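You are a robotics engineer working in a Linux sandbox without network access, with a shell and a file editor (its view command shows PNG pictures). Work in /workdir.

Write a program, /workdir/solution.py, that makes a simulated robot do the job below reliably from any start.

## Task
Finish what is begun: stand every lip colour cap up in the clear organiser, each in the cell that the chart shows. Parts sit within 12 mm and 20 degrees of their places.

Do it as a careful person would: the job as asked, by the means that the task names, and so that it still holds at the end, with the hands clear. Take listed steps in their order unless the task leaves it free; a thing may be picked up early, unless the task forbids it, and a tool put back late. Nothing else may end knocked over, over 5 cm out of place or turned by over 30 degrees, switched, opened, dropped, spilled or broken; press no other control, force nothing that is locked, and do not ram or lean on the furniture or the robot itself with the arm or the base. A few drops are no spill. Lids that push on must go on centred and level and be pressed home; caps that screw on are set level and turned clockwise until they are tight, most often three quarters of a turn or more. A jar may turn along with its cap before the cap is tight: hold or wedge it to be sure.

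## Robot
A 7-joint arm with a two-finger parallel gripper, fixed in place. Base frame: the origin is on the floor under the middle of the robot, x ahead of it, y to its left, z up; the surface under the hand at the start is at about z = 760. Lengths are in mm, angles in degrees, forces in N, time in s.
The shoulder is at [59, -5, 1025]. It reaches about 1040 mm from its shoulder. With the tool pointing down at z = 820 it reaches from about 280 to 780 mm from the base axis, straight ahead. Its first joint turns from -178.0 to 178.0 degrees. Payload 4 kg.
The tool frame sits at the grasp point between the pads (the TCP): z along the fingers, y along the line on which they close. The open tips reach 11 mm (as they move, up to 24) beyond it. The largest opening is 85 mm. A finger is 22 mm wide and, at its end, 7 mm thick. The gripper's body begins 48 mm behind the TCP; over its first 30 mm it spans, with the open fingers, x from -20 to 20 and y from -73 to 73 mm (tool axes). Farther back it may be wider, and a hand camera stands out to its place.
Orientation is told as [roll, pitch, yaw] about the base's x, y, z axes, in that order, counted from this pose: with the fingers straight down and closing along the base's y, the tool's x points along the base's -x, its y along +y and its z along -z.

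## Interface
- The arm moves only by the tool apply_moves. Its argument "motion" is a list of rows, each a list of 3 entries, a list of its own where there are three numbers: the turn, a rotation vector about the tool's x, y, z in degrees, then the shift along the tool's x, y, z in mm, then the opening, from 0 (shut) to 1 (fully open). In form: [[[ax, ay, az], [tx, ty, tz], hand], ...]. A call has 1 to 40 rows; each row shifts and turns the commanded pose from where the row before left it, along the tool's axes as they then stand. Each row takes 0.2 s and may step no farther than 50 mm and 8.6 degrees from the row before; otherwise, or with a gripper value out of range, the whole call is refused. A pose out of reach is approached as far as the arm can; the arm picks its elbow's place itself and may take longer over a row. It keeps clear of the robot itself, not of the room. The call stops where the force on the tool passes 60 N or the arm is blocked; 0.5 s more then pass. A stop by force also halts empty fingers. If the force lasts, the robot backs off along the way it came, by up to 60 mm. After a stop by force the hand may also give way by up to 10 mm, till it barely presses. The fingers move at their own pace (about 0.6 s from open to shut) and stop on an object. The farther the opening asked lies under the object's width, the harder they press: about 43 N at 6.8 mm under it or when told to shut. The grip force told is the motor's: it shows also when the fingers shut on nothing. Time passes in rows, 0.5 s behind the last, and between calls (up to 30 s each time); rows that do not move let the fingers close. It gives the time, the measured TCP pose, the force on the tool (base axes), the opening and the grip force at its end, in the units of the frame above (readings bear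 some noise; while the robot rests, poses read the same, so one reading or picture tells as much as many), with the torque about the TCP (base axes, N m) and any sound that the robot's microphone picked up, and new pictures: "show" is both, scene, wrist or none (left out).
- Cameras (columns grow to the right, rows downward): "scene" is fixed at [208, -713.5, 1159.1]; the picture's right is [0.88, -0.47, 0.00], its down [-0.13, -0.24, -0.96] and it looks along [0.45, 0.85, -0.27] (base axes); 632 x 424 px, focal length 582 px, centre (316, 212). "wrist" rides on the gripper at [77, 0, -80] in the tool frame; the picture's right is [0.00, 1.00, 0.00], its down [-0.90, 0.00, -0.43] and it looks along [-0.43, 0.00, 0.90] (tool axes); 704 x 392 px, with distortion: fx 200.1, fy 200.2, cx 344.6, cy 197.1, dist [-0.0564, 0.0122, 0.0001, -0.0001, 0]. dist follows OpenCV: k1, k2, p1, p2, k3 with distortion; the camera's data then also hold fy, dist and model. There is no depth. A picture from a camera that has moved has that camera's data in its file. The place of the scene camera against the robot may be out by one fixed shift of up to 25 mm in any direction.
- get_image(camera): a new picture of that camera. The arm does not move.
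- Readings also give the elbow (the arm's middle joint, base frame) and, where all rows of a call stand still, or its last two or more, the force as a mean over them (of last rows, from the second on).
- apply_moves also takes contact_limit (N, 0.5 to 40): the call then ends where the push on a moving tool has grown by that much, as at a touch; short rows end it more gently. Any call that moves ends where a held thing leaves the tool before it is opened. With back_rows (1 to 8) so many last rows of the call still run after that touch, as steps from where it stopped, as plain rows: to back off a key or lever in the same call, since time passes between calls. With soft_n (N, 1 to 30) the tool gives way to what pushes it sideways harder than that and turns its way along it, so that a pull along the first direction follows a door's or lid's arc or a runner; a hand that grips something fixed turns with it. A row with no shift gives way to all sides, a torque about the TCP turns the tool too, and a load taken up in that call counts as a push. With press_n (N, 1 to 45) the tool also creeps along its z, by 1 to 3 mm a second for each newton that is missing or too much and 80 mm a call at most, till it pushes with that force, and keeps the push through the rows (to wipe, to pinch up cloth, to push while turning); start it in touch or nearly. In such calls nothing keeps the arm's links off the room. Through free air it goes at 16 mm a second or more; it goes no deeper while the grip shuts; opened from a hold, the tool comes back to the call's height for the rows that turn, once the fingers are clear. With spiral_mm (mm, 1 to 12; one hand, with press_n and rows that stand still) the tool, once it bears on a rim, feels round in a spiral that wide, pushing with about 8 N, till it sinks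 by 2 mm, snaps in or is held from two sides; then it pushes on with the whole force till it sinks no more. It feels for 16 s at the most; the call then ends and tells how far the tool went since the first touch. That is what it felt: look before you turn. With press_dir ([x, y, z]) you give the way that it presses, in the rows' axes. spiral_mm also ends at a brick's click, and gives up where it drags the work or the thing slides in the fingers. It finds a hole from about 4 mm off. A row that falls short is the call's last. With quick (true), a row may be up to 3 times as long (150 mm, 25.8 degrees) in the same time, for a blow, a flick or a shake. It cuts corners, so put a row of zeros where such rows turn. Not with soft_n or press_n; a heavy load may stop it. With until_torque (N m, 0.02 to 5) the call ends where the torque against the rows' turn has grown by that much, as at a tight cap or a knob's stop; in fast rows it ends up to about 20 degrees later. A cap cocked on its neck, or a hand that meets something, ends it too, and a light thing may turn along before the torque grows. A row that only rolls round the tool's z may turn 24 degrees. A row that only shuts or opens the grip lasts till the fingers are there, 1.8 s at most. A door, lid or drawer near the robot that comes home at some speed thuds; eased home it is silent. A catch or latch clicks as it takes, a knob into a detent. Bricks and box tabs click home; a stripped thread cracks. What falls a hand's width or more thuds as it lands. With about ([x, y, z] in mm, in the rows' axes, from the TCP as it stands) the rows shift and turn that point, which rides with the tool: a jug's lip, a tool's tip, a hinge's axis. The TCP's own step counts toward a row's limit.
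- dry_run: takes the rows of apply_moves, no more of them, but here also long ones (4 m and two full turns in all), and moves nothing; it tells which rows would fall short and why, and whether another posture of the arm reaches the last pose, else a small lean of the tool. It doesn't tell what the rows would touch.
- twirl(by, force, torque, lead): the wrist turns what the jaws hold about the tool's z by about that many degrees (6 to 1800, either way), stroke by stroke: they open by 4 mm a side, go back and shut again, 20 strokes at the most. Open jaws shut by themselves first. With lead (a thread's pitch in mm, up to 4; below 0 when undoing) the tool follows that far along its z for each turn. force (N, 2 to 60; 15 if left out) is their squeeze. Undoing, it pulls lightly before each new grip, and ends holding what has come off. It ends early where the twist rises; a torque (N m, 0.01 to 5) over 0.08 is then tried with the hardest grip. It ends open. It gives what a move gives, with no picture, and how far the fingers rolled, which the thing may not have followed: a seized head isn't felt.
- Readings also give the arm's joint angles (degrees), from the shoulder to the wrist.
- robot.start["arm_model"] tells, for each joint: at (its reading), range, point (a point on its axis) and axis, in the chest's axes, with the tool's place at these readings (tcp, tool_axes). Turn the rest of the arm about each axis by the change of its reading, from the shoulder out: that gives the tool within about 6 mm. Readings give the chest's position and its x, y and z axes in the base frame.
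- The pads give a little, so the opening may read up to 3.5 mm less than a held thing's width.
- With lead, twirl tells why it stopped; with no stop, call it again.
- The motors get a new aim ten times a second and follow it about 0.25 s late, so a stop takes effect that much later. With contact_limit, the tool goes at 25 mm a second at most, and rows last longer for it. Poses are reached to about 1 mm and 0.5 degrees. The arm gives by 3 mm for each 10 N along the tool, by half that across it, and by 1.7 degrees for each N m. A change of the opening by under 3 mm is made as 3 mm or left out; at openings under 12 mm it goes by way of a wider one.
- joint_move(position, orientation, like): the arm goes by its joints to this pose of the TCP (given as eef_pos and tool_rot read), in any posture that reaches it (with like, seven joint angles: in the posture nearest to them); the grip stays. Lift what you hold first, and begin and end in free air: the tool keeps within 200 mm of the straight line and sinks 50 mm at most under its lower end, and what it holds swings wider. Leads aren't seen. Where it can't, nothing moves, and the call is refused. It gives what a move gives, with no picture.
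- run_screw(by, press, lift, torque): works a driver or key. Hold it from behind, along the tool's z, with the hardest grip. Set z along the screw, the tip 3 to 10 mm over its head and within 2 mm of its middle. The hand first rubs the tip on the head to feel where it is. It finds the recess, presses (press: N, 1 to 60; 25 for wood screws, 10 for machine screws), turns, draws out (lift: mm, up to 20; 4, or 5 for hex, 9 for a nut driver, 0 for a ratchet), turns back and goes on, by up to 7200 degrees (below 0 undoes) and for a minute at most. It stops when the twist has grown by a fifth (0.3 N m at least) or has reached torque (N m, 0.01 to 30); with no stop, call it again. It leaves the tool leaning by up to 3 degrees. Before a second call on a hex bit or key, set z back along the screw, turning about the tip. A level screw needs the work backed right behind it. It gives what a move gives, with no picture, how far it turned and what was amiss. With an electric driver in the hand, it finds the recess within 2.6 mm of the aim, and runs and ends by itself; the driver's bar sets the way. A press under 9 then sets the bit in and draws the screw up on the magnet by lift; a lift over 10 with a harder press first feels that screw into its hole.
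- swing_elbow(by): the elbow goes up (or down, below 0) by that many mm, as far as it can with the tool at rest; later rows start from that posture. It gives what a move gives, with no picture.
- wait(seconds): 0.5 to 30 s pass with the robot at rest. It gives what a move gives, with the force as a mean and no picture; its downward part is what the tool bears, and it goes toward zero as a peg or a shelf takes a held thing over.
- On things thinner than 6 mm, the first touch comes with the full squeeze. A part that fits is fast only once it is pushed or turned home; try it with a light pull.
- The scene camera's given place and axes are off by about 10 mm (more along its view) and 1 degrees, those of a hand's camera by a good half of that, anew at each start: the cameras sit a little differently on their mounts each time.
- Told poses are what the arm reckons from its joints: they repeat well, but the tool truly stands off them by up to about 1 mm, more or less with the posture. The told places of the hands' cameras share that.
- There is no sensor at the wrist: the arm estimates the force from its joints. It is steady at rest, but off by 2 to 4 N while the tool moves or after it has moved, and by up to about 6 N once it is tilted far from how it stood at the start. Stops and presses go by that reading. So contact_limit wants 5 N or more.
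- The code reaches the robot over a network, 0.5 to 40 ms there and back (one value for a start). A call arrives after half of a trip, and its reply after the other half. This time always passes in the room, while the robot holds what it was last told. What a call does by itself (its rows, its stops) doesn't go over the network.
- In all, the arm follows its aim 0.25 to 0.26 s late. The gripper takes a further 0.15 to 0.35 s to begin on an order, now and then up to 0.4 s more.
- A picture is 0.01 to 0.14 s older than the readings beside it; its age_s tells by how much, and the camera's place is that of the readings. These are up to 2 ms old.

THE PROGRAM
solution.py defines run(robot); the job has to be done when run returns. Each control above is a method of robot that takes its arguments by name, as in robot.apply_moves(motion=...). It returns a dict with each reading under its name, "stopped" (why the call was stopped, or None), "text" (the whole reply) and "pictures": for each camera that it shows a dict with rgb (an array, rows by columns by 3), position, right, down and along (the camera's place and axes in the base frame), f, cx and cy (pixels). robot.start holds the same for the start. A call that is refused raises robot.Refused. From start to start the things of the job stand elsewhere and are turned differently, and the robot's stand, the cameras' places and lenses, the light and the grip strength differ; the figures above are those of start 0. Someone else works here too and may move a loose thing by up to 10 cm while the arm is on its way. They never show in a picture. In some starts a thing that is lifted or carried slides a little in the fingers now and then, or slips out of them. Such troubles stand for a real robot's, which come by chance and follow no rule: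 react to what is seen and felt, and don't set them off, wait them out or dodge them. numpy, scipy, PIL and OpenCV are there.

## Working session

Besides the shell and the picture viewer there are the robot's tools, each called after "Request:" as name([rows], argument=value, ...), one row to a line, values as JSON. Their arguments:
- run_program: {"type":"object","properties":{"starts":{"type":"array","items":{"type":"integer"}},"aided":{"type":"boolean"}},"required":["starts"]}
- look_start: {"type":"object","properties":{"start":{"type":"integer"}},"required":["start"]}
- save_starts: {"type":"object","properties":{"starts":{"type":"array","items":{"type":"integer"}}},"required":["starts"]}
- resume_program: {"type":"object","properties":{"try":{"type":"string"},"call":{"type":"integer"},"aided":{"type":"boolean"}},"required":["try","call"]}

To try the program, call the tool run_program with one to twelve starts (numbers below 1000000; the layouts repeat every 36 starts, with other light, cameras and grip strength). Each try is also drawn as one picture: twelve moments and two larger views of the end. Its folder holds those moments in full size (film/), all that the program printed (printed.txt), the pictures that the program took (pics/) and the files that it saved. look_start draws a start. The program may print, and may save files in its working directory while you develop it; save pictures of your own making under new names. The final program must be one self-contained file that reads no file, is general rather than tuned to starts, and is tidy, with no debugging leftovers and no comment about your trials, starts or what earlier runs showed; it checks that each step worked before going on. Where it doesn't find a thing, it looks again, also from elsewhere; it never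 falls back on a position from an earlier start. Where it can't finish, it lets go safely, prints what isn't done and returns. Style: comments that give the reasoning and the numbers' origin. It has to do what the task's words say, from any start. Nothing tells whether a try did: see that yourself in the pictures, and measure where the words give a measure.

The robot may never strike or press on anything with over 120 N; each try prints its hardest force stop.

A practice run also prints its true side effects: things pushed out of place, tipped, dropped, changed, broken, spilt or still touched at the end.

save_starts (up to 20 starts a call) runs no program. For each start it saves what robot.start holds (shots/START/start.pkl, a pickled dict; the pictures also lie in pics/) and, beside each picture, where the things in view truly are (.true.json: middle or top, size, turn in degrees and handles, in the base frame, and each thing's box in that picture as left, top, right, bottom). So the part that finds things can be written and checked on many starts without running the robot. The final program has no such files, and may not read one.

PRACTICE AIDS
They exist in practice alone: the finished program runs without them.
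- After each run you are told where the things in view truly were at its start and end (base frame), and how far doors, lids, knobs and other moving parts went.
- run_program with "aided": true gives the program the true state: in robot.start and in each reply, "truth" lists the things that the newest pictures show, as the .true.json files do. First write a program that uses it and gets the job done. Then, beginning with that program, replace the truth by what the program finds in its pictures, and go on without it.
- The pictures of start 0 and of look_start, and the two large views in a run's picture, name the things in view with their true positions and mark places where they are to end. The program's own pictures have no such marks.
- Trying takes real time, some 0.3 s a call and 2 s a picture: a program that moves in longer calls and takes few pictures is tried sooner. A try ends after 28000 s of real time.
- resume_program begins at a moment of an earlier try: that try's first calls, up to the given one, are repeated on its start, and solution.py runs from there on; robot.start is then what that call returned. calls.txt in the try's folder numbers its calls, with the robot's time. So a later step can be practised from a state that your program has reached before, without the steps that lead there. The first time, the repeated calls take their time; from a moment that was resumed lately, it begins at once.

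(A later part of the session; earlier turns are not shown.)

```bash
cd /workdir; cat src/f_organiser.py src/g_scene.py src/i_ways.py src/j_hand.py
```

```text
# ---------------------------------------------------------------- the organiser

# Its own frame lies on the table under its middle, x toward its back. It is a stair of 4 rows of 6 cells; the
# sizes were measured in the hand camera's pictures and the floors by touch.
CELL_PITCH, CELL_WIDTH, HALF_DEPTH, HALF_WIDTH = 25.0, 23.0, 51.0, 76.0
FLOORS = (2.0, 11.0, 20.0, 29.0)        # from the front row to the back row


def rim_height(x):
    return np.minimum(47.6 + 0.4 * x, 63)


def cell_floor(row, column):
    """The middle of a cell's floor; row 0 is the front one and column 0 the left one as the robot sees them."""
    return np.array([(row - 1.5) * CELL_PITCH, (2.5 - column) * CELL_PITCH, FLOORS[row]])


def cell_depth(row):
    """How far a cell's floor lies under its front rim; the back rim is up to 10 mm higher."""
    return rim_height(cell_floor(row, 0)[0] - CELL_PITCH / 2) - FLOORS[row]


def cell_of(kind):
    """(row, column) of the cell that the chart gives to this kind."""
    line, column = divmod(KINDS.index(kind), 6)
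    return 3 - line, column


def rim_marks():
    """Points on the walls' upper edges, which show as thin bright lines, with the edges' directions and rows."""
    marks = []
    for row, step in itertools.product(range(4), (-6, -2, 2, 6)):
        x = cell_floor(row, 0)[0]
        marks += [(x - 12.5, y + step, rim_height(x - 12.5), 0, 1, 0, row) for y in np.arange(-62.5, 63, 25)]
        marks += [(x + step, y, rim_height(x + step), 1, 0, 0.4, row) for y in np.arange(-75, 76, 25)]
    marks = np.array(marks)
    return marks[:, :3], marks[:, 3:6], marks[:, 6]


RIM_POINTS, RIM_DIRECTIONS, RIM_ROWS = rim_marks()


def organiser_at(x, y, heading):
    return Pose(np.array([x, y, TABLE]), turn("z", heading))


def beside(organiser, shifts):
    """The pose shifted by each pair of these distances along its own x and y."""
    return [organiser.moved(organiser.axes[:, :2] @ shift) for shift in itertools.product(shifts, repeat=2)]


def guess_organiser(sights):
    """Sweep the grid of rims over maps of thin bright lines, one map for each row's height. The open side faces
    the robot, as its chart does."""
    lines = np.zeros((4, 2) + MAP_SHAPE, np.float32)
    for row in range(4):
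        points = map_points(TABLE + rim_height(cell_floor(row, 0)[0] - 6))
        total = 1e-3
        for view, visible in sights:
            pixels = view.project(points)
            lightness = sample(view.tones[..., 0], pixels)
            weight = sample(visible, pixels) * np.exp(-(np.linalg.norm(points - view.camera.at, axis=-1) / 250) ** 2)
            total = total + weight
            for way in (0, 1):
                flanks = np.roll(lightness, 2, axis=way), np.roll(lightness, -2, axis=way)
                ridge = np.clip(lightness - np.maximum(*flanks), 0, 0.04) * (np.minimum(*flanks) > -0.15)
                lines[row, way] += weight * ridge
        lines[row] /= total + 0.1
    best = (-np.inf, None)
    for heading in range(-24, 25, 2):
        cells = (RIM_POINTS @ turn("z", heading).T)[:, :2] / MAP_CELL
        score = np.zeros((MAP_SHAPE[0] - 130, MAP_SHAPE[1] - 130), np.float32)
        for (i, j), row, direction in zip(cells.round().astype(int) + 65, RIM_ROWS, RIM_DIRECTIONS):
            score += lines[int(row), int(direction[0]), i:i + score.shape[0], j:j + score.shape[1]]
        place = MAP_CORNER + MAP_CELL * (np.array(np.unravel_index(score.argmax(), score.shape)) + 65)
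        best = max(best, (score.max(), (*place, heading)))
    return organiser_at(*best[1])


def rims_in_sight(view, visible, organiser, standing):
    """Which marks are near enough to show, and behind neither the hand nor a standing tube."""
    to_eye = organiser.to_own(view.camera.at) - RIM_POINTS
    rays = RIM_POINTS + np.arange(4, 140, 6.0)[:, None, None] * unit(to_eye)
    return ((np.linalg.norm(to_eye, axis=1) < 330) & (nearest(standing, rays).min(axis=0) > 1.5)
            & (sample(visible, view.project(organiser.to_base(RIM_POINTS))) > 0.99))


def fit_organiser(sights, guess, standing):
    """The organiser's pose from its rims within a few mm of the guess, and the share of the rims in sight that
    were found there. The standing tubes are given in its own frame."""
    start = np.array([*guess.at[:2], bearing(guess.axes[:, 0])])
    place, seen = start, [rims_in_sight(view, visible, guess, standing) for view, visible in sights]
    for reach in (4, 2.5, 1.5):
        organiser, matches, in_sight = organiser_at(*place), [], 0
        for (view, _), marks in zip(sights, seen):
            pixels, normals = across(view, organiser.to_base(RIM_POINTS), RIM_DIRECTIONS @ organiser.axes.T)
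            found, strength = strongest(view.grey, pixels, normals, reach, order=2)
            flanks = [sample(view.tones[..., 0], found + side * normals) for side in (-2.5, 2.5)]
            marks = marks & (abs(flanks[0] - flanks[1]) < 0.2)      # an edge behind a rim would draw it aside
            good = marks & (strength > 0.015 * sample(view.grey, pixels))
            matches.append((view, RIM_POINTS[good], found[good], normals[good]))
            in_sight += marks.sum()

        def misfit(place):      # the tail is a weak pull toward the guess, for when few rims show
            organiser = organiser_at(*place)
            gaps = [((view.project(organiser.to_base(points)) - found) * normals).sum(axis=1)
                    for view, points, found, normals in matches]
            return np.concatenate(gaps + [0.3 * (place - start)])

        place = least_squares(misfit, place, loss="cauchy", f_scale=0.5).x
    return organiser_at(*place), (abs(misfit(place)[:-3]) < 0.8).sum() / max(in_sight, 30)
# ---------------------------------------------------------------- what is where

BEGUN = [kind for kind in KINDS[:6] if kind.name != "square beige"]      # these stand in the back row already


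def room_beside(tube, points):
    """Room for a finger tip that comes down beside a lying tube. A tip that overlaps a round flank a little rolls
    it aside; one that overlaps an end or a square tube lands on it, so such overlaps count several times."""
    offset = points - tube.middle
    side, over = abs(offset @ tube.sides()[0]), np.maximum(offset[..., 2], 0)
    radial = (np.maximum(side, over) if tube.kind.square else np.hypot(side, over)) - tube.kind.radius
    if tube.kind.square:
        radial = np.minimum(radial, 3 * radial - 3)
    return np.maximum(radial, 3 * (abs(offset @ tube.axis) - tube.kind.length / 2) - 4)


@dataclass
class Scene:
    organiser: Pose
    standing: dict          # kind: its tube in the organiser's frame
    lying: dict             # kind: its tube on the table
    furniture: np.ndarray   # map of the signed distance from the chart, the wall, the boxes and the unseen

    @staticmethod
    def upright(kind):
        return Tube(kind, cell_floor(*cell_of(kind)), UP)

    def standing_tubes(self):
        return [tube.seen_from(self.organiser) for tube in self.standing.values()]

    def to_do(self):
        return [kind for kind in KINDS if kind not in self.standing]

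    def without(self, kind):
        return replace(self, standing={k: tube for k, tube in self.standing.items() if k is not kind},
                       lying={k: tube for k, tube in self.lying.items() if k is not kind})

    def sight(self, view, within=math.inf):
        """(view, mask of what is hidden neither by the hand nor by a tube that stands within this level distance
        of the camera)."""
        tubes = [tube for tube in self.standing_tubes() if math.dist(tube.top[:2], view.camera.at[:2]) < within]
        return view, view.open_sky * ~view.silhouette([tube.surface() for tube in tubes], grow=2)

    def sights_of(self, views, tube):
        """The views with masks of what hides this standing tube."""
        others = self.without(tube.kind)
        return [others.sight(view, math.dist(tube.top[:2], view.camera.at[:2])) for view in views]

    def find_upright(self, views, kind, cell):
        """The best match for a tube of this kind in this cell."""
        tube = Tube(kind, cell_floor(*cell), UP).seen_from(self.organiser)
        return fit_upright(self.sights_of(views, tube), tube)

    def agreement(self, views):
        """The mean colour likeness of what shows of the standing tubes."""
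        ratings = np.array([rate(self.sights_of(views, tube), tube.kind, tube.foot[None], tube.axis[None])
                            for tube in self.standing_tubes()])[..., 0]
        return ratings[:, 0] @ ratings[:, 2] / (ratings[:, 2].sum() + 0.1)

    def locate(self, views, guesses):
        """(score from 0 to 2, pose) of the organiser's best fit near any of the guesses. The rims give the exact
        pose, but look alike from cell to cell; the standing tubes tell which cell is which."""
        sights = [(view, view.open_sky) for view in views]
        fits = sorted((fit_organiser(sights, guess, self.standing.values()) for guess in guesses),
                      key=lambda found: -found[1])
        near = sorted(views, key=lambda view: math.dist(view.camera.at, fits[0][0].at))[:3]
        return max(((share + replace(self, organiser=pose).agreement(near), pose) for pose, share in fits[:5]),
                   key=lambda option: option[0])

    def map_table(self, views):
        """Find the lip colours that are still to do. Whatever else is not table, the flat green mat or the
        organiser is taken to be tall furniture."""
        sights = [self.sight(view) for view in views]
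        tones, points = mosaic(sights), map_points(TABLE + 8)
        smooth = cv2.GaussianBlur(tones, (0, 0), 1.2)
        bare, by_organiser = bare_table(tones), self.from_organiser(points) < 28
        wide_open = opened(bare, 18, 2000) | by_organiser       # larger than any blank patch of the chart
        mat = (smooth[..., 1] < -0.08) & (smooth[..., 2] > 0.28)
        found = find_tubes(sights, tones, handicaps(wide_open), self.to_do())
        self.lying = {tube.kind: tube for tube in found}
        clear = opened(bare, 9, 0) | mat | by_organiser | (nearest(found, points) < 20)
        clear |= points[..., 0] < 420       # the table's front edge and the floor before it
        solid = opened(~clear, 16, 1200)
        self.furniture = MAP_CELL * (distance_transform_edt(~solid) - distance_transform_edt(solid)).astype(np.float32)

    def from_furniture(self, points):
        over = points[..., 2] - (TABLE + 300)       # the chart, 270 mm high, is the tallest thing before the wall
        return np.maximum(sample(self.furniture, map_pixels(points)), np.where(points[..., 0] < 900, over, -99))

    def from_organiser(self, points):
        x, y, z = np.moveaxis(self.organiser.to_own(points), -1, 0)
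        gaps = np.stack([abs(x) - HALF_DEPTH, abs(y) - HALF_WIDTH, 0.93 * (z - rim_height(x))])
        return np.linalg.norm(np.maximum(gaps, 0), axis=0) + np.minimum(gaps.max(axis=0), 0)

    def from_cells(self, points):
        """Distance from the organiser and what stands in it."""
        return np.minimum(self.from_organiser(points), nearest(self.standing_tubes(), points))

    def from_things(self, points):
        return np.minimum(self.from_cells(points), nearest(self.lying.values(), points))
# ---------------------------------------------------------------- finding a way

RISES, PULLS = (0, 25, 50, 85, 120, 160, 200, 250), (0, 30, -40, 70, 130)       # up, and toward the robot


class Route:
    """Ways to a target: straight slides up from the things, a swing by the joints, and straight slides down.
    They are as low as is safe, so that a tube that slips out does not fall far."""

    def __init__(self, scene, arm, opening, held, target):
        self.scene, self.arm, self.target = scene, arm, target
        fingers = np.concatenate(finger_parts(round(opening)))[::3]
        self.body = np.concatenate([fingers, HAND_BODY] + ([held.surface()] if held else []))
        tips = tip_reach(opening) * UP
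        self.spine = np.vstack([tips, held.at(np.linspace(0, held.kind.length, 8)) if held else tips])
        # Room from the filled cells, the furniture and the table. A swing's path is known to about 10 mm, and two
        # lying tubes, one on the other, are 38 mm high.
        self.wanted, self.least = np.array([26, 14, 50 if held else 65]), np.array([12, 2, 38])

    def room(self, poses):
        points = np.concatenate([pose.to_base(self.body) for pose in poses])
        # A held tube may droop between the pads by some 35 degrees, and must still pass the organiser.
        drooped = np.array([pose.to_base(self.spine) for pose in poses])
        drooped[..., 2] -= 0.7 * np.linalg.norm((drooped - drooped[:, :1])[..., :2], axis=-1)
        close = np.concatenate([points[self.scene.from_organiser(points) < 130], *drooped])
        return np.array([self.scene.from_cells(close).min(), self.scene.from_furniture(points).min(),
                         points[:, 2].min() - TABLE])

    def penalty(self, room):
        """What too little room in a swing is worth, in mm of detour."""
        return np.maximum(self.wanted - room, 0) @ [30, 9, 15] if (room >= self.least).all() else math.inf

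    def swing_room(self, first, last):
        path = np.linspace(first, last, 3 + int(abs(last - first).max() / 2.5))
        return self.room([self.arm.forward(joints)[0] for joints in path])

    def swing_stops(self, first, last):
        """The postures between these two that make the swing safe: none, or one with the shoulder and the elbow
        raised. None if there is no such swing."""
        raised = [(first + last) / 2 - [0, shoulder, 0, elbow, 0, 0, 0]
                  for shoulder, elbow in sorted(itertools.product((0, 15, 30), (0, 20, 40, 60)), key=sum)[1:]]
        for stops in [[]] + [[via] for via in raised if via[3] > 22]:       # the elbow must not go straight
            path = [first, *stops, last]
            if all(self.penalty(self.swing_room(a, b)) < math.inf for a, b in zip(path, path[1:])):
                return stops
        return None

    def can_slide(self, start, end):
        """Slides are true to 1 mm, so they may pass closer. Nothing overhangs, so upright ones are always free."""
        if math.dist(start.at[:2], end.at[:2]) < 0.1 and start.near(end, math.inf, 0.1):
            return True
        return (self.room(start.steps_to(end, 8, 3)) >= [4, min(3, self.room([start])[1] - 1), 25]).all()

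    def exits(self, pose):
        """(length, room at the end, poses) of the slides from this pose to places that a swing may start from."""
        ways, inward = [(0, [pose])], -level(bearing(pose.at))
        for rise, pull in list(itertools.product(RISES, PULLS))[1:]:
            if stop := self.arm.within_reach(pose.moved(rise * UP + pull * inward)):
                by = sorted(ways[1:], key=lambda way: math.dist(way[1][-1].at, stop.at))[:2]
                if way := next((way for _, way in ways[:1] + by if self.can_slide(way[-1], stop)), None):
                    leans = not stop.near(pose, math.inf, 1)
                    ways.append((rise + 0.6 * abs(pull) + 10 * len(way) + 40 * leans, way + [stop]))
        return [(length, room, way) for length, way in ways if ((room := self.room(way[-1:])) >= self.least).all()]

    def arrivals(self):
        return self.exits(self.target)

    def plan(self, here, joints):
        """(poses up, the swing's last joint angles, poses down from there) of the best way; None if there is none."""
        pairs = [(self.penalty(np.minimum(up[1], down[1])), up[0] + down[0], up[2], down[2])
                 for up, down in itertools.product(self.exits(here), self.arrivals)]
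        best, best_cost, postures = None, math.inf, {id(here): joints}
        for least_penalty, detour, up, down in sorted(pairs, key=lambda pair: pair[0] + pair[1]):
            if least_penalty + detour >= best_cost:
                break
            if id(up[-1]) not in postures:
                postures[id(up[-1])] = self.arm.follow(joints, up[-1])
            first = postures[id(up[-1])]
            if last := self.arm.posture(down[-1], first):
                cost = self.penalty(self.swing_room(first, last[0])) + detour
                if cost < best_cost:
                    best, best_cost = (up[1:], last[0], down[::-1]), cost
        return best
# ---------------------------------------------------------------- moving

class Mishap(Exception):
    """Things are not as they were thought to be: a tube has gone, slipped out or is in the way."""


class Hand:
    """The arm's controls, and what the gripper holds."""

    def __init__(self, robot):
        self.robot, self.reply = robot, robot.start
        self.arm = Arm(robot.start)
        self.mount = NOMINAL_MOUNT
        self.order = 85.0       # the opening last asked for
        self.held = None        # the tube between the fingers, in the tool frame
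        self.origin = None      # a pose at which it lies on the table

    @property
    def pose(self):
        return Pose.read(self.reply)

    @property
    def joints(self):
        return np.array(self.reply["joint angles"])

    @property
    def opening(self):
        return self.reply["grip_width"]

    def view(self):
        """The picture that came with the last move."""
        return View(self.reply["pictures"]["wrist"], self.pose, self.opening, self.mount, self.held)

    def take_reply(self, reply):
        """Keep the readings, and notice a lost tube: the pads give by 3.5 mm at most."""
        self.reply = reply
        if self.held and self.opening < self.held.kind.width - 4.5:
            name, self.held = self.held.kind.name, None
            raise Mishap(f"{name} slipped out of the fingers")

    @property
    def stopped_in_vain(self):
        """The robot also stops, one call late, for a tube that is already known to be out of the fingers."""
        return "left the tool" in (self.reply["stopped"] or "") and not self.held

    def slide(self, *stages, step=45.0, **options):
        """Go in straight lines through poses; a number among them sets the opening. Only a move with a
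        contact_limit may be stopped on its way."""
        rows, pose = [], self.pose
        for stage in stages:
            if isinstance(stage, Pose):
                for after in pose.steps_to(stage, step, 7):
                    twist = Rotation.from_matrix(pose.axes.T @ after.axes).as_rotvec(degrees=True)
                    rows.append([twist.tolist(), pose.to_own(after.at).tolist(), self.order / 85])
                    pose = after
            else:
                self.order = float(stage)
            rows.append([[0, 0, 0], [0, 0, 0], self.order / 85])        # the arm lags by a row, and would cut corners
        for first in range(0, len(rows), 40):
            self.take_reply(self.robot.apply_moves(motion=rows[first:first + 40], **options))
            if self.reply["stopped"]:
                if self.stopped_in_vain:
                    self.slide(*stages, step=step, **options)
                elif "contact_limit" not in options:
                    raise Mishap("the arm was stopped on its way")
                return

    def swing(self, pose, joints, longest=75.0):
        """Go by the joints. The robot promises its path only to 200 mm and may refuse a long one, so the way is
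        cut into legs along the straight line between the two postures."""
        first = self.joints
        legs = math.ceil(np.linalg.norm(joints - first) / longest + 1e-6)
        for leg, via in enumerate(np.linspace(first, joints, legs + 1)[1:], 1):
            stop = pose if leg == legs else self.arm.forward(via)[0]
            orientation = Rotation.from_matrix(stop.axes @ FINGERS_DOWN).as_euler("xyz", degrees=True)
            try:
                self.take_reply(self.robot.joint_move(position=stop.at.tolist(), orientation=orientation.tolist(),
                                                      like=via.tolist()))
            except self.robot.Refused:
                if longest < 20:
                    raise Mishap("the arm finds no way") from None
                self.swing(stop, via, np.linalg.norm(via - self.joints) / 1.9)
            if self.stopped_in_vain:
                self.swing(stop, via)
            if self.reply["stopped"]:
                raise Mishap("the arm was stopped on its way")

    def travel(self, scene, target, *further, **options):
        """Go to the target, clear of everything, and slide on through further stages."""
        narrow = [38] if self.opening > 42 else []      # the open hand is 146 mm wide
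        route = Route(scene, self.arm, 38 if narrow else self.opening, self.held, target)
        if self.pose.near(target, 70, 30) and route.can_slide(self.pose, target):
            self.slide(*narrow, target, *further, **options)
            return
        for _ in range(3):
            if not (way := route.plan(self.pose, self.joints)):
                break
            up, joints, down = way
            self.slide(*narrow, *up)
            # In slides the arm places its elbow as it likes, so the swing is checked anew.
            if (stops := route.swing_stops(self.joints, joints)) is not None:
                for via in stops:
                    self.swing(self.arm.forward(via)[0], via)
                self.swing(down[0], joints)
                self.slide(*(down[1:] or down), *further, **options)
                return
        raise Mishap("the arm finds no way")
```

```bash
cd /workdir; cat src/h_grips.py; cat dev/harness.py
```

```text
# ---------------------------------------------------------------- choosing grips

AMPLE = 3.0     # more room than this is worth nothing: tubes are located and poses reached to about 1 mm
FINGER_GAPS = np.array([4.0, 3, 2, 1, 0, -1, -2, -3, -4])
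HOVER = 45.0    # over a grip: the finger tips are clear of all lying tubes
SHOVE = 70.0    # the fingers' stroke, which moves a tube by about 55 mm
SLANT = 28.0    # between the fingers and a tube that is to be stood up: any less and the wrist meets the table


@dataclass
class Grip:
    pose: Pose
    opening: float      # on the way down
    room: float         # the least room anywhere; below 0 the fingers have to wedge tubes apart
    cost: float


def grip_pose(tube, axes, station, floor_gap):
    """The TCP's pose with the middle between the finger tips at this distance from the tube's foot, and the
    pads' lowest corner floor_gap over the table."""
    width = tube.kind.width
    drop = PAD_HALF_WIDTH * abs(axes[2, 0]) + (width / 2 + 3 + PAD_THICKNESS) * abs(axes[2, 1])
    tips = tube.at(station)
    rise = np.cross(tube.axis, axes[:, 1])
    tips = tips + rise * (TABLE + floor_gap + drop - tips[2]) / rise[2]
    return Pose(tips - tip_reach(width) * axes[:, 2], axes)


def finger_gaps(scene, tube, pose):
    """For each finger the gap to the tube that leaves it most room, and the least room of the two."""
    gaps, rooms = [], []
    for pad, side in zip(finger_parts(round(tube.kind.width)), (1, -1)):
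        points = pose.to_base(pad[pad[:, 2] > 0]) + side * FINGER_GAPS[:, None, None] * pose.axes[:, 1]
        room = np.minimum(nearest([tube, *scene.lying.values()], points, room_beside),
                          scene.from_organiser(points) - 1).min(axis=1)
        best = np.minimum(room, AMPLE + 0.5).argmax()
        gaps.append(FINGER_GAPS[best])
        rooms.append(room[best])
    return gaps, min(rooms)


def hand_room(scene, pose, opening):
    """Room for all of the hand but its pads; -inf where it would touch what has to stay as it is. Nothing here
    overhangs, so the way straight down is free if its end is. The fingers' sloping backs may push lying tubes
    aside. The outlines of the furniture and of the hand's body are rough, so they get wider margins."""
    parts = [pose.to_base(part) for part in finger_parts(round(opening)) + [HAND_BODY]]
    backs, links, body, points = map(np.concatenate, (parts[2:4], parts[4:-1], parts[-1:], parts))
    tubes, organiser = nearest(scene.standing_tubes(), points).min(), scene.from_organiser(points).min()
    furniture, table = scene.from_furniture(points).min(), min(links[:, 2].min(), body[:, 2].min()) - TABLE
    # The chart leans back by 0.44 mm for each mm of height. Most of that is counted on where no grip is roomier.
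    receded = points - np.outer(0.35 * (points[:, 2] - TABLE) * (points[:, 0] < 880), level(0))
    if min(tubes - 4, organiser - 1.5, scene.from_furniture(receded).min() - 3, table - 2) < 0:
        return -math.inf
    loose = min(nearest(scene.lying.values(), part).min() - margin
                for part, margin in ((backs, -5), (links, 3), (body, 9)))
    return min(tubes - 4, 2 * organiser - 4, furniture / 5, table - 3, loose)


def contact_length(tube, pose):
    """How long a stretch of the tube's axis lies between the pads."""
    x, _, z = pose.to_own(tube.at(np.arange(0.5, tube.kind.length))).T
    return ((abs(x) < PAD_HALF_WIDTH) & (z < tip_reach(tube.kind.width) - 1)).sum()


def best_grip(scene, arm, tube, options):
    """The roomiest and plainest grip among (cost, pose) options, each centred on the tube; None if the hand
    gets to none of them."""
    scene, best = scene.without(tube.kind), None
    scene.lying = {kind: other for kind, other in scene.lying.items() if math.dist(other.middle, tube.middle) < 320}
    for cost, pose in sorted(options, key=lambda option: option[0]):
        if best and cost >= best.cost:
            break
        (left, right), room = finger_gaps(scene, tube, pose)
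        if best and cost + AMPLE - room >= best.cost:
            continue
        pose, opening = pose.moved((left - right) / 2 * pose.axes[:, 1] * [1, 1, 0]), tube.kind.width + left + right
        postures = [arm.posture(pose.moved(lift * UP)) for lift in (0, HOVER)]
        if None in postures:
            continue
        room = min(room, hand_room(scene, pose, opening), AMPLE)
        cost += AMPLE - room + 0.2 * max(awkwardness for _, awkwardness in postures)
        if cost < (best.cost if best else math.inf):
            best = Grip(pose, opening, room, cost)
    return best


def carrying_grip(scene, arm, tube, biases=()):
    """A grip from above, anywhere along the tube, to move it to a free spot. Each (pose, cost) of the biases adds
    its cost to the grips that are like it."""
    half, options = tube.kind.length / 2, []
    for along, flip, pitch, roll in itertools.product(np.linspace(-half, half, 15), (0, 180),
                                                      (0, -12, 12, -25, 25, -36, 36), (0, -10, 10, -18, 18)):
        pose = grip_pose(tube, attitude(bearing(tube.axis) + flip, pitch, roll), half + along, floor_gap=1.2)
        contact = contact_length(tube, pose)
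        if contact >= 8:
            cost = 0.6 * (along / half) ** 2 + 0.012 * abs(pitch) + 0.15 * max(0, 16 - contact)
            cost += (0.02 if tube.kind.square else 0.009) * roll ** 2       # it grips high, or tips a square tube
            options.append((cost + sum(extra for other, extra in biases if pose.near(other, 12, 16)), pose))
    return best_grip(scene, arm, tube, options)


def shoving_start(scene, arm, tube):
    """Where the shut fingers come down to push the tube along its axis, toward the roomier side. That brings one
    end out from beside whatever leaves no room for a grip. None if they get at neither end."""
    scene, side, options = scene.without(tube.kind), tube.sides()[0], []
    fixed, pads = replace(scene, lying={}), np.concatenate(finger_parts(0)[:2])
    for way, yaw, lean, aside in itertools.product((tube.axis, -tube.axis), range(0, 360, 90),
                                                   (0, -18, 18, -27, 27, -36, 36), np.arange(-9, 10, 1.5)):
        axes = Rotation.from_rotvec(lean * way, degrees=True).as_matrix() @ attitude(bearing(way) + yaw)
        start = Pose(tube.middle - (tube.kind.length / 2 + 22) * way + aside * side - tip_reach(0) * axes[:, 2], axes)
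        start = start.moved((TABLE + 1.5 - start.to_base(pads)[:, 2].min()) * UP)
        bite = -tube.distance(start.moved(35 * way).to_base(pads)).min()
        if bite > 2 and nearest(scene.lying.values(), start.to_base(pads)).min() > 2:
            ahead = tube.middle + np.outer(tube.kind.length / 2 + np.array([30, 55]), way)
            # There is more room toward the robot: the organiser is low there, and the chart far.
            freedom = min(scene.from_organiser(ahead).mean(), scene.from_furniture(ahead).min(), 40) - 15 * way[0]
            options.append((abs(lean) / 20 - freedom / 5 - bite, start, way))
    for cost, start, way in sorted(options, key=lambda option: option[0]):
        path = [start.moved(HOVER * UP), *(start.moved(distance * way) for distance in np.linspace(0, SHOVE, 8))]
        if all(hand_room(fixed, pose, 0) > -math.inf and arm.posture(pose) for pose in path):
            return Grip(start, 0, 0, cost)
    return None


def slanting_pose(tube, slant, depth):
    """The pose of a low grip from behind the cap, with the tips' middle this deep under the top of the cap."""
    return grip_pose(tube, attitude(bearing(tube.axis), 90 - slant), tube.kind.length - depth, floor_gap=0.6)


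def standing_grip(scene, arm, tube, slant, depth):
    return best_grip(scene, arm, tube, [(0, slanting_pose(tube, slant, depth))])


def grip_depth(scene, kind):
    """How deep under the top of the cap to grip a tube that is to be stood up: deep is safer, above all for long
    tubes, but the fingers should end up beside little more than the tops of its neighbours in the row."""
    tube = scene.upright(kind)
    tops = [other.top[2] for other in scene.standing.values() if np.linalg.norm(other.foot - tube.foot) < 26]
    return np.clip(tube.top[2] - max(tops, default=0) + 5, 16 if kind.length > 95 else 13, 21)


def holding_pose(scene, held, tube):
    """The TCP's pose at which the held tube (tool frame) is this one in the organiser (its own frame). The hand
    leans toward the robot, over the rows that are still empty."""
    slant = math.degrees(math.atan2(-held.axis[0], -held.axis[2]))
    lean = Rotation.align_vectors(tube.axis, UP)[0].as_matrix()
    axes = scene.organiser.axes @ lean @ attitude(0, -slant)
    return Pose(scene.organiser.to_base(tube.foot) - axes @ held.foot, axes)


def placing_pose(scene, held, lift=0.0, shift=0.0):
    """The TCP's pose that stands the held tube in its cell, lift over the floor and shifted to the left."""
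    return holding_pose(scene, held, Tube(held.kind, cell_floor(*cell_of(held.kind)) + [0, shift, lift], UP))


def in_hand(tube, pose):
    """The tube in the tool frame once the fingers have shut on it at this pose, which centres it between them."""
    own = tube.relative_to(pose)
    axis = unit(own.axis * [1, 0, 1])
    station = -own.foot @ own.axis
    return Tube(tube.kind, own.at(station) * [1, 0, 1] - station * axis, axis)


def slant_for(scene, arm, kind):
    """The steeper the hand stands at a near cell, the less the arm has to fold."""
    tube = lying(kind, 0, 0, 0)
    for slant in (SLANT, 26, 24, 23):
        held = in_hand(tube, slanting_pose(tube, slant, 17))
        if all(arm.posture(placing_pose(scene, held, lift)) for lift in (0, HOVER)):
            break
    return slant


def free_spot(scene, arm, held, origin, failed=()):
    """The TCP's pose that lays the tube, taken at the pose origin, down where a slanting grip has ample room and
    is none of the failed ones, or else merely clear of everything; None if there is no such spot. The cap points
    roughly at the robot, for a plain posture."""
    kind, heading = held.kind, bearing(origin.axes @ held.axis)
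    slant, depth = slant_for(scene, arm, kind), grip_depth(scene, kind)
    spots = []
    for x, y in itertools.product(range(470, 741, 15), range(-400, 561, 15)):
        spots += [(math.dist((x, y), origin.at[:2]) / 500 + abs(math.hypot(x, y) - 700) / 100 + abs(twist) / 60,
                   lying(kind, x, y, bearing((x, y)) + 180 + twist)) for twist in (0, -25, 25, -50, 50)]
    spots = [tube for _, tube in sorted(spots, key=lambda spot: spot[0])]
    cores = np.array([tube.at(np.linspace(0, kind.length, 6)) for tube in spots])
    clear = (scene.from_things(cores).min(axis=1) > 29) & (scene.from_furniture(cores).min(axis=1) > 60)
    clear &= scene.from_organiser(cores).min(axis=1) > 75       # it has yet to fill up
    fallback = None
    for tube in itertools.islice(itertools.compress(spots, clear), 1500):
        axes = turn("z", bearing(tube.axis) - heading) @ origin.axes
        pose = Pose(np.r_[(tube.middle - axes @ held.middle)[:2], origin.at[2]], axes)
        slanting = slanting_pose(tube, slant, depth)
        if any(slanting.near(other, 40, 30) for other in failed) or fallback and not arm.posture(slanting):
            continue
        if arm.posture(pose) and arm.posture(pose.moved(HOVER * UP)) and hand_room(scene, pose, kind.width + 8) > AMPLE:
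            grip = standing_grip(scene, arm, tube, slant, depth)
            if grip and grip.room >= AMPLE and grip.cost < 0.3:
                return pose
            fallback = fallback or pose
    return fallback


def seating(scene, held):
    """(lift, shift) at which to let go of the held tube: as near the floor as the fingers get beside the
    neighbours, using the cell's play to the side if that helps, but at least 8 mm inside the cell. Neighbours
    give way by 2 mm and right themselves; None if even that is not enough."""
    play = max(0.0, (CELL_WIDTH - held.kind.width) / 2 - 2)
    fingers, others = hand_points(held.kind.width), scene.standing_tubes()
    options = list(itertools.product(np.arange(0.5, cell_depth(cell_of(held.kind)[0]) - 8, 1.5),
                                     play * np.array([0, 0.5, -0.5, 1, -1])))
    rooms = np.minimum([nearest(others, placing_pose(scene, held, *option).to_base(fingers)).min()
                        for option in options], 1.5)
    return options[rooms.argmax()] if rooms.max() > -2 else None
import pickle,time,traceback
np.set_printoptions(suppress=True,precision=1,linewidth=250)
_T=open('trace.txt','a'); _LOG=[]; _EV=[]; _t0=time.time()
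def trace(*a): print(*a,file=_T,flush=True)
def _s(x):
    if isinstance(x,Tube): return f'<{x.kind.name} {x.middle} h{bearing(x.axis):.1f} z{x.axis[2]:.2f}>'
    if isinstance(x,Kind): return x.name
    if isinstance(x,Pose): return f'P{x.at}{Rotation.from_matrix(x.axes@FINGERS_DOWN).as_euler("xyz",degrees=True)}'
    if isinstance(x,Grip): return f'G({_s(x.pose)} w{x.opening:.1f} room{x.room:.1f} cost{x.cost:.1f})'
    if isinstance(x,(tuple,list)): return '('+', '.join(_s(y) for y in x[:6])+')'
    if isinstance(x,(float,np.floating)): return '%.2f'%x
    if isinstance(x,(int,bool,str,np.bool_)) or x is None: return str(x)
    if isinstance(x,np.ndarray) and x.size<8: return str(x)
    return '.'
def _p(x):
    if isinstance(x,Tube): return ('T',x.kind.name,x.foot,x.axis)
    if isinstance(x,Pose): return ('P',x.at,x.axes)
    if isinstance(x,(tuple,list)): return [_p(y) for y in x]
    if isinstance(x,dict): return [_p(y) for y in x.values()]
    return x if isinstance(x,(int,float,str,np.floating)) else None
class _Proxy:
    def __init__(s,r): s._r=r; s.start=r.start; s.Refused=r.Refused; s._rec(r.start,'start',{})
    def _rec(s,r,n,kw):
        c=dict(r); c.pop('text',0); c['pictures']={k:{**p,'rgb':cv2.imencode('.jpg',p['rgb'],[cv2.IMWRITE_JPEG_QUALITY,96,cv2.IMWRITE_JPEG_SAMPLING_FACTOR,cv2.IMWRITE_JPEG_SAMPLING_FACTOR_444])[1]} for k,p in (r.get('pictures') or {}).items()}
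        j=_JOB[0] if _JOB else None
        if j and j.scene: c['belief']=dict(held=_p(j.hand.held),org=_p(j.scene.organiser),lying=_p(j.scene.lying),standing=_p(j.scene.standing),mount=_p(j.hand.mount),ctx=list(_CTX))
        c['call']=(n,kw); _LOG.append(c)
        trace('   #%d'%(len(_LOG)-1),n[:5],'w%.0f c%.0f'%(time.time()-_t0,r['clock']),r['eef_pos'],r['tool_rot'],'F',r['wrist_force'],'g',r['grip_width'],r['gripper_force'],'J',np.array(r['joint angles']).round().astype(int),'PIC' if c['pictures'] else '',('STOP '+r['stopped'][:110]) if r.get('stopped') else '',[ (k,r[k]) for k in r if 'sound' in k or 'heard' in k] or '')
        return r
    def __getattr__(s,n):
        if time.time()-_t0>BUDGET or len(_LOG)>1500: raise _Over()
        f=getattr(s._r,n); return lambda **kw: s._rec(f(**kw),n,kw)
class _Over(BaseException): pass
BUDGET=globals().get('BUDGET',5000)
_JOB=[]; _CTX=[]
def _wrap(f,name,pre):
    def g(*a,**k):
        if name.startswith('Job') and not _JOB: _JOB.append(a[0])
        if pre: trace('>'*(1+len(_CTX)),name,' '.join(x for x in map(_s,a) if x!='.'))
        elif any(c in('Job.survey','free_spot','has_rival','Scene.locate') for c in _CTX) and name in('fit_lying','standing_grip','fit_organiser'): return f(*a,**k)
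        _CTX.append(name); t=time.process_time()
        try: r=f(*a,**k)
        finally: _CTX.pop()
        if r is not None or not pre: trace(' '*(1+len(_CTX)),name,'->',_s(r),'%.1fs'%(time.process_time()-t))
        _EV.append((len(_LOG)-1,name,_p(a),_p(r)))
        return r
    return g
for _n in [n for n in vars(Job) if not n.startswith('_') and n not in('work','attempt','stand_up','has_turned','relocate','heeds')]: setattr(Job,_n,_wrap(getattr(Job,_n),'Job.'+_n,True))
for _n in ('locate','find_upright'): setattr(Scene,_n,_wrap(getattr(Scene,_n),'Scene.'+_n,False))
Route.plan=_wrap(Route.plan,'Route.plan',False)
for _n in TRACED: globals()[_n]=_wrap(globals()[_n],_n,False)
_run=run; _print=print
def print(*a,**k):
    if 'file' not in k: trace('PRINT',*a)
    _print(*a,**k)
def run(robot):
    global _t0
    _t0=time.time()
    if 'KNOWN' in globals(): BEGUN.extend(k for k in KINDS if k.name in KNOWN)
    try: _run(_Proxy(robot))
    except _Over: print('DEV BUDGET OVER')
    except BaseException: trace(traceback.format_exc()); raise
    finally: pickle.dump((_LOG,_EV),open('log.pkl','wb'))
```

```bash
cd /workdir; ls runs | tail -20; grep -n "PRINT\|Job\.\(insert\|take\|lay_down\|survey\|search\)" runs/021_start169/trace.txt | grep -n -i -B3 -A12 "peach" | head -80; cat /tmp/track.py
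```

```text
020_start116
020_start117
020_start118
020_start119
020_start120
020_start122
021_start145
021_start152
021_start159
021_start160
021_start161
021_start162
021_start165
021_start166
021_start167
021_start168
021_start169
021_start170
022_start166
023_start166
57-899:> Job.lay_down 
58-922:>> Job.take <black lipstick [618.2 318.1 770. ] h-153.1 z0.00> G(P[579.6 298.5 781.5][   0.    62.  -153.1] w28.0 room3.0 cost0.0)
59-927:>> Job.insert 
60:955:>> Job.take <peach, lemon [ 716.9 -142.1  769. ] h-4.4 z0.00> G(P[ 716.9 -142.1  785. ][  0.    0.  175.6] w26.0 room3.0 cost-0.7)
61-960:> Job.lay_down 
62:985:>> Job.take <peach, lemon [649.1 259.6 769. ] h-157.9 z0.00> G(P[615.3 245.8 781.5][  -0.    62.  -157.9] w26.0 room3.0 cost0.0)
63-990:>> Job.insert 
64-1001:PRINT Looking again: the organiser is no longer where it was.
65-1002:> Job.lay_down 
66-1018:> Job.survey 
67-1032:PRINT Looking again: the organiser is not in sight.
68-1033:> Job.survey 
69-1047:PRINT Looking again: the organiser is not in sight.
70-1048:> Job.survey 
71:1076:>> Job.take <peach, lemon [636.5 305.9 769. ] h-154.4 z0.00> G(P[603.6 290.1 781.5][  -0.    62.  -154.4] w26.0 room3.0 cost0.0)
72-1081:>> Job.insert 
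73-1092:PRINT Looking again: the organiser is no longer where it was.
74-1093:> Job.lay_down 
75-1103:> Job.survey 
76-1117:PRINT Looking again: the organiser is not in sight.
77-1118:> Job.survey 
78:1146:>> Job.take <peach, lemon [635.3 290.7 769. ] h-154.0 z0.00> G(P[602.5 274.7 781.5][   0.   62. -154.] w26.0 room3.0 cost0.0)
79-1151:>> Job.insert 
80:1156:PRINT Looking again: peach, lemon slipped out of the fingers.
81-1157:> Job.survey 
82-1171:PRINT Looking again: the organiser is not in sight.
83-1172:> Job.survey 
84:1186:> Job.search_cells peach, lemon
85:1204:PRINT Looking again: peach, lemon is not in sight.
86-1205:> Job.survey 
87:1219:> Job.search_cells peach, lemon
88:1237:PRINT Looking again: peach, lemon is not in sight.
89-1238:> Job.survey 
90:1253:> Job.search_cells peach, lemon
91:1272:PRINT Looking again: peach, lemon is not in sight.
92-1273:> Job.survey 
93:1287:> Job.search_cells peach, lemon
94:1305:PRINT Looking again: peach, lemon is not in sight.
95-1306:> Job.survey 
96-1334:>> Job.take <lilac cap, no lemon [ 607.2 -114.7  769. ] h114.8 z0.00> G(P[588.4 -73.9 781.5][  0.   62.  114.8] w26.0 room3.0 cost0.2)
97-1339:>> Job.insert 
98-1367:>> Job.take <square pink lipstick [ 648.7 -188.7  770. ] h-4.0 z0.00> G(P[ 648.7 -188.7  784.9][  0.   0. 176.] w28.0 room3.0 cost-0.7)
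99-1372:> Job.lay_down 
100-1397:>> Job.take <square pink lipstick [ 664.2 -206.5  770. ] h162.9 z0.00> G(P[ 619.8 -192.8  781.5][  0.   62.  162.9] w28.0 room3.0 cost0.0)
101-1402:>> Job.insert 
102-1413:> Job.lay_down 
103-1433:>> Job.take <square pink lipstick [ 671.4 -222.2  770. ] h159.9 z0.00> G(P[ 627.7 -206.3  781.5][  0.   62.  159.9] w28.0 room3.0 cost0.0)
104-1438:>> Job.insert 
105-1463:> Job.lay_down 
106-1483:>> Job.take <square pink lipstick [ 664.8 -220.5  770. ] h162.1 z0.00> G(P[ 620.5 -206.2  781.5][  0.   62.  162.1] w28.0 room3.0 cost0.0)
--
136-1947:> Job.lay_down 
137-1973:>> Job.take <mauve, pink cap [ 634.2 -157.3  767. ] h168.9 z0.00> G(P[ 569.1 -144.5  781.5][  0.   62.  168.9] w22.0 room3.0 cost0.0)
138-1978:>> Job.insert 
139:1993:> Job.search_cells peach, lemon
140-2007:PRINT Looking again: the organiser is no longer where it was.
141-2008:> Job.survey 
142:2022:> Job.search_cells peach, lemon
143:2037:PRINT Looking again: peach, lemon is not in sight.
144-2038:> Job.survey 
145:2053:> Job.search_cells peach, lemon
146:2069:PRINT Looking again: peach, lemon is not in sight.
147-2070:> Job.survey 
148:2084:> Job.search_cells peach, lemon
149:2099:PRINT Looking again: peach, lemon is not in sight.
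150-2100:> Job.survey 
151:2154:PRINT Not seen standing in its cell: peach, lemon
exec(open('/workdir/dev/lib.py').read())
R=Run(sys.argv[1]); key=sys.argv[2]; last=None
for i,r in enumerate(R.log):
    t=next((t for n,t in R.truth(i).items() if key in n and not n.endswith(' cap') or n==key),None)
    if not t: continue
    p=np.r_[t['centre'],t['yaw'],t['tilt']]
    if last is None or np.linalg.norm(p[:3]-last[:3])>float(sys.argv[3]): print(i,r['clock'],p,r.get('belief',{}).get('ctx'),r['eef_pos']); last=p
```

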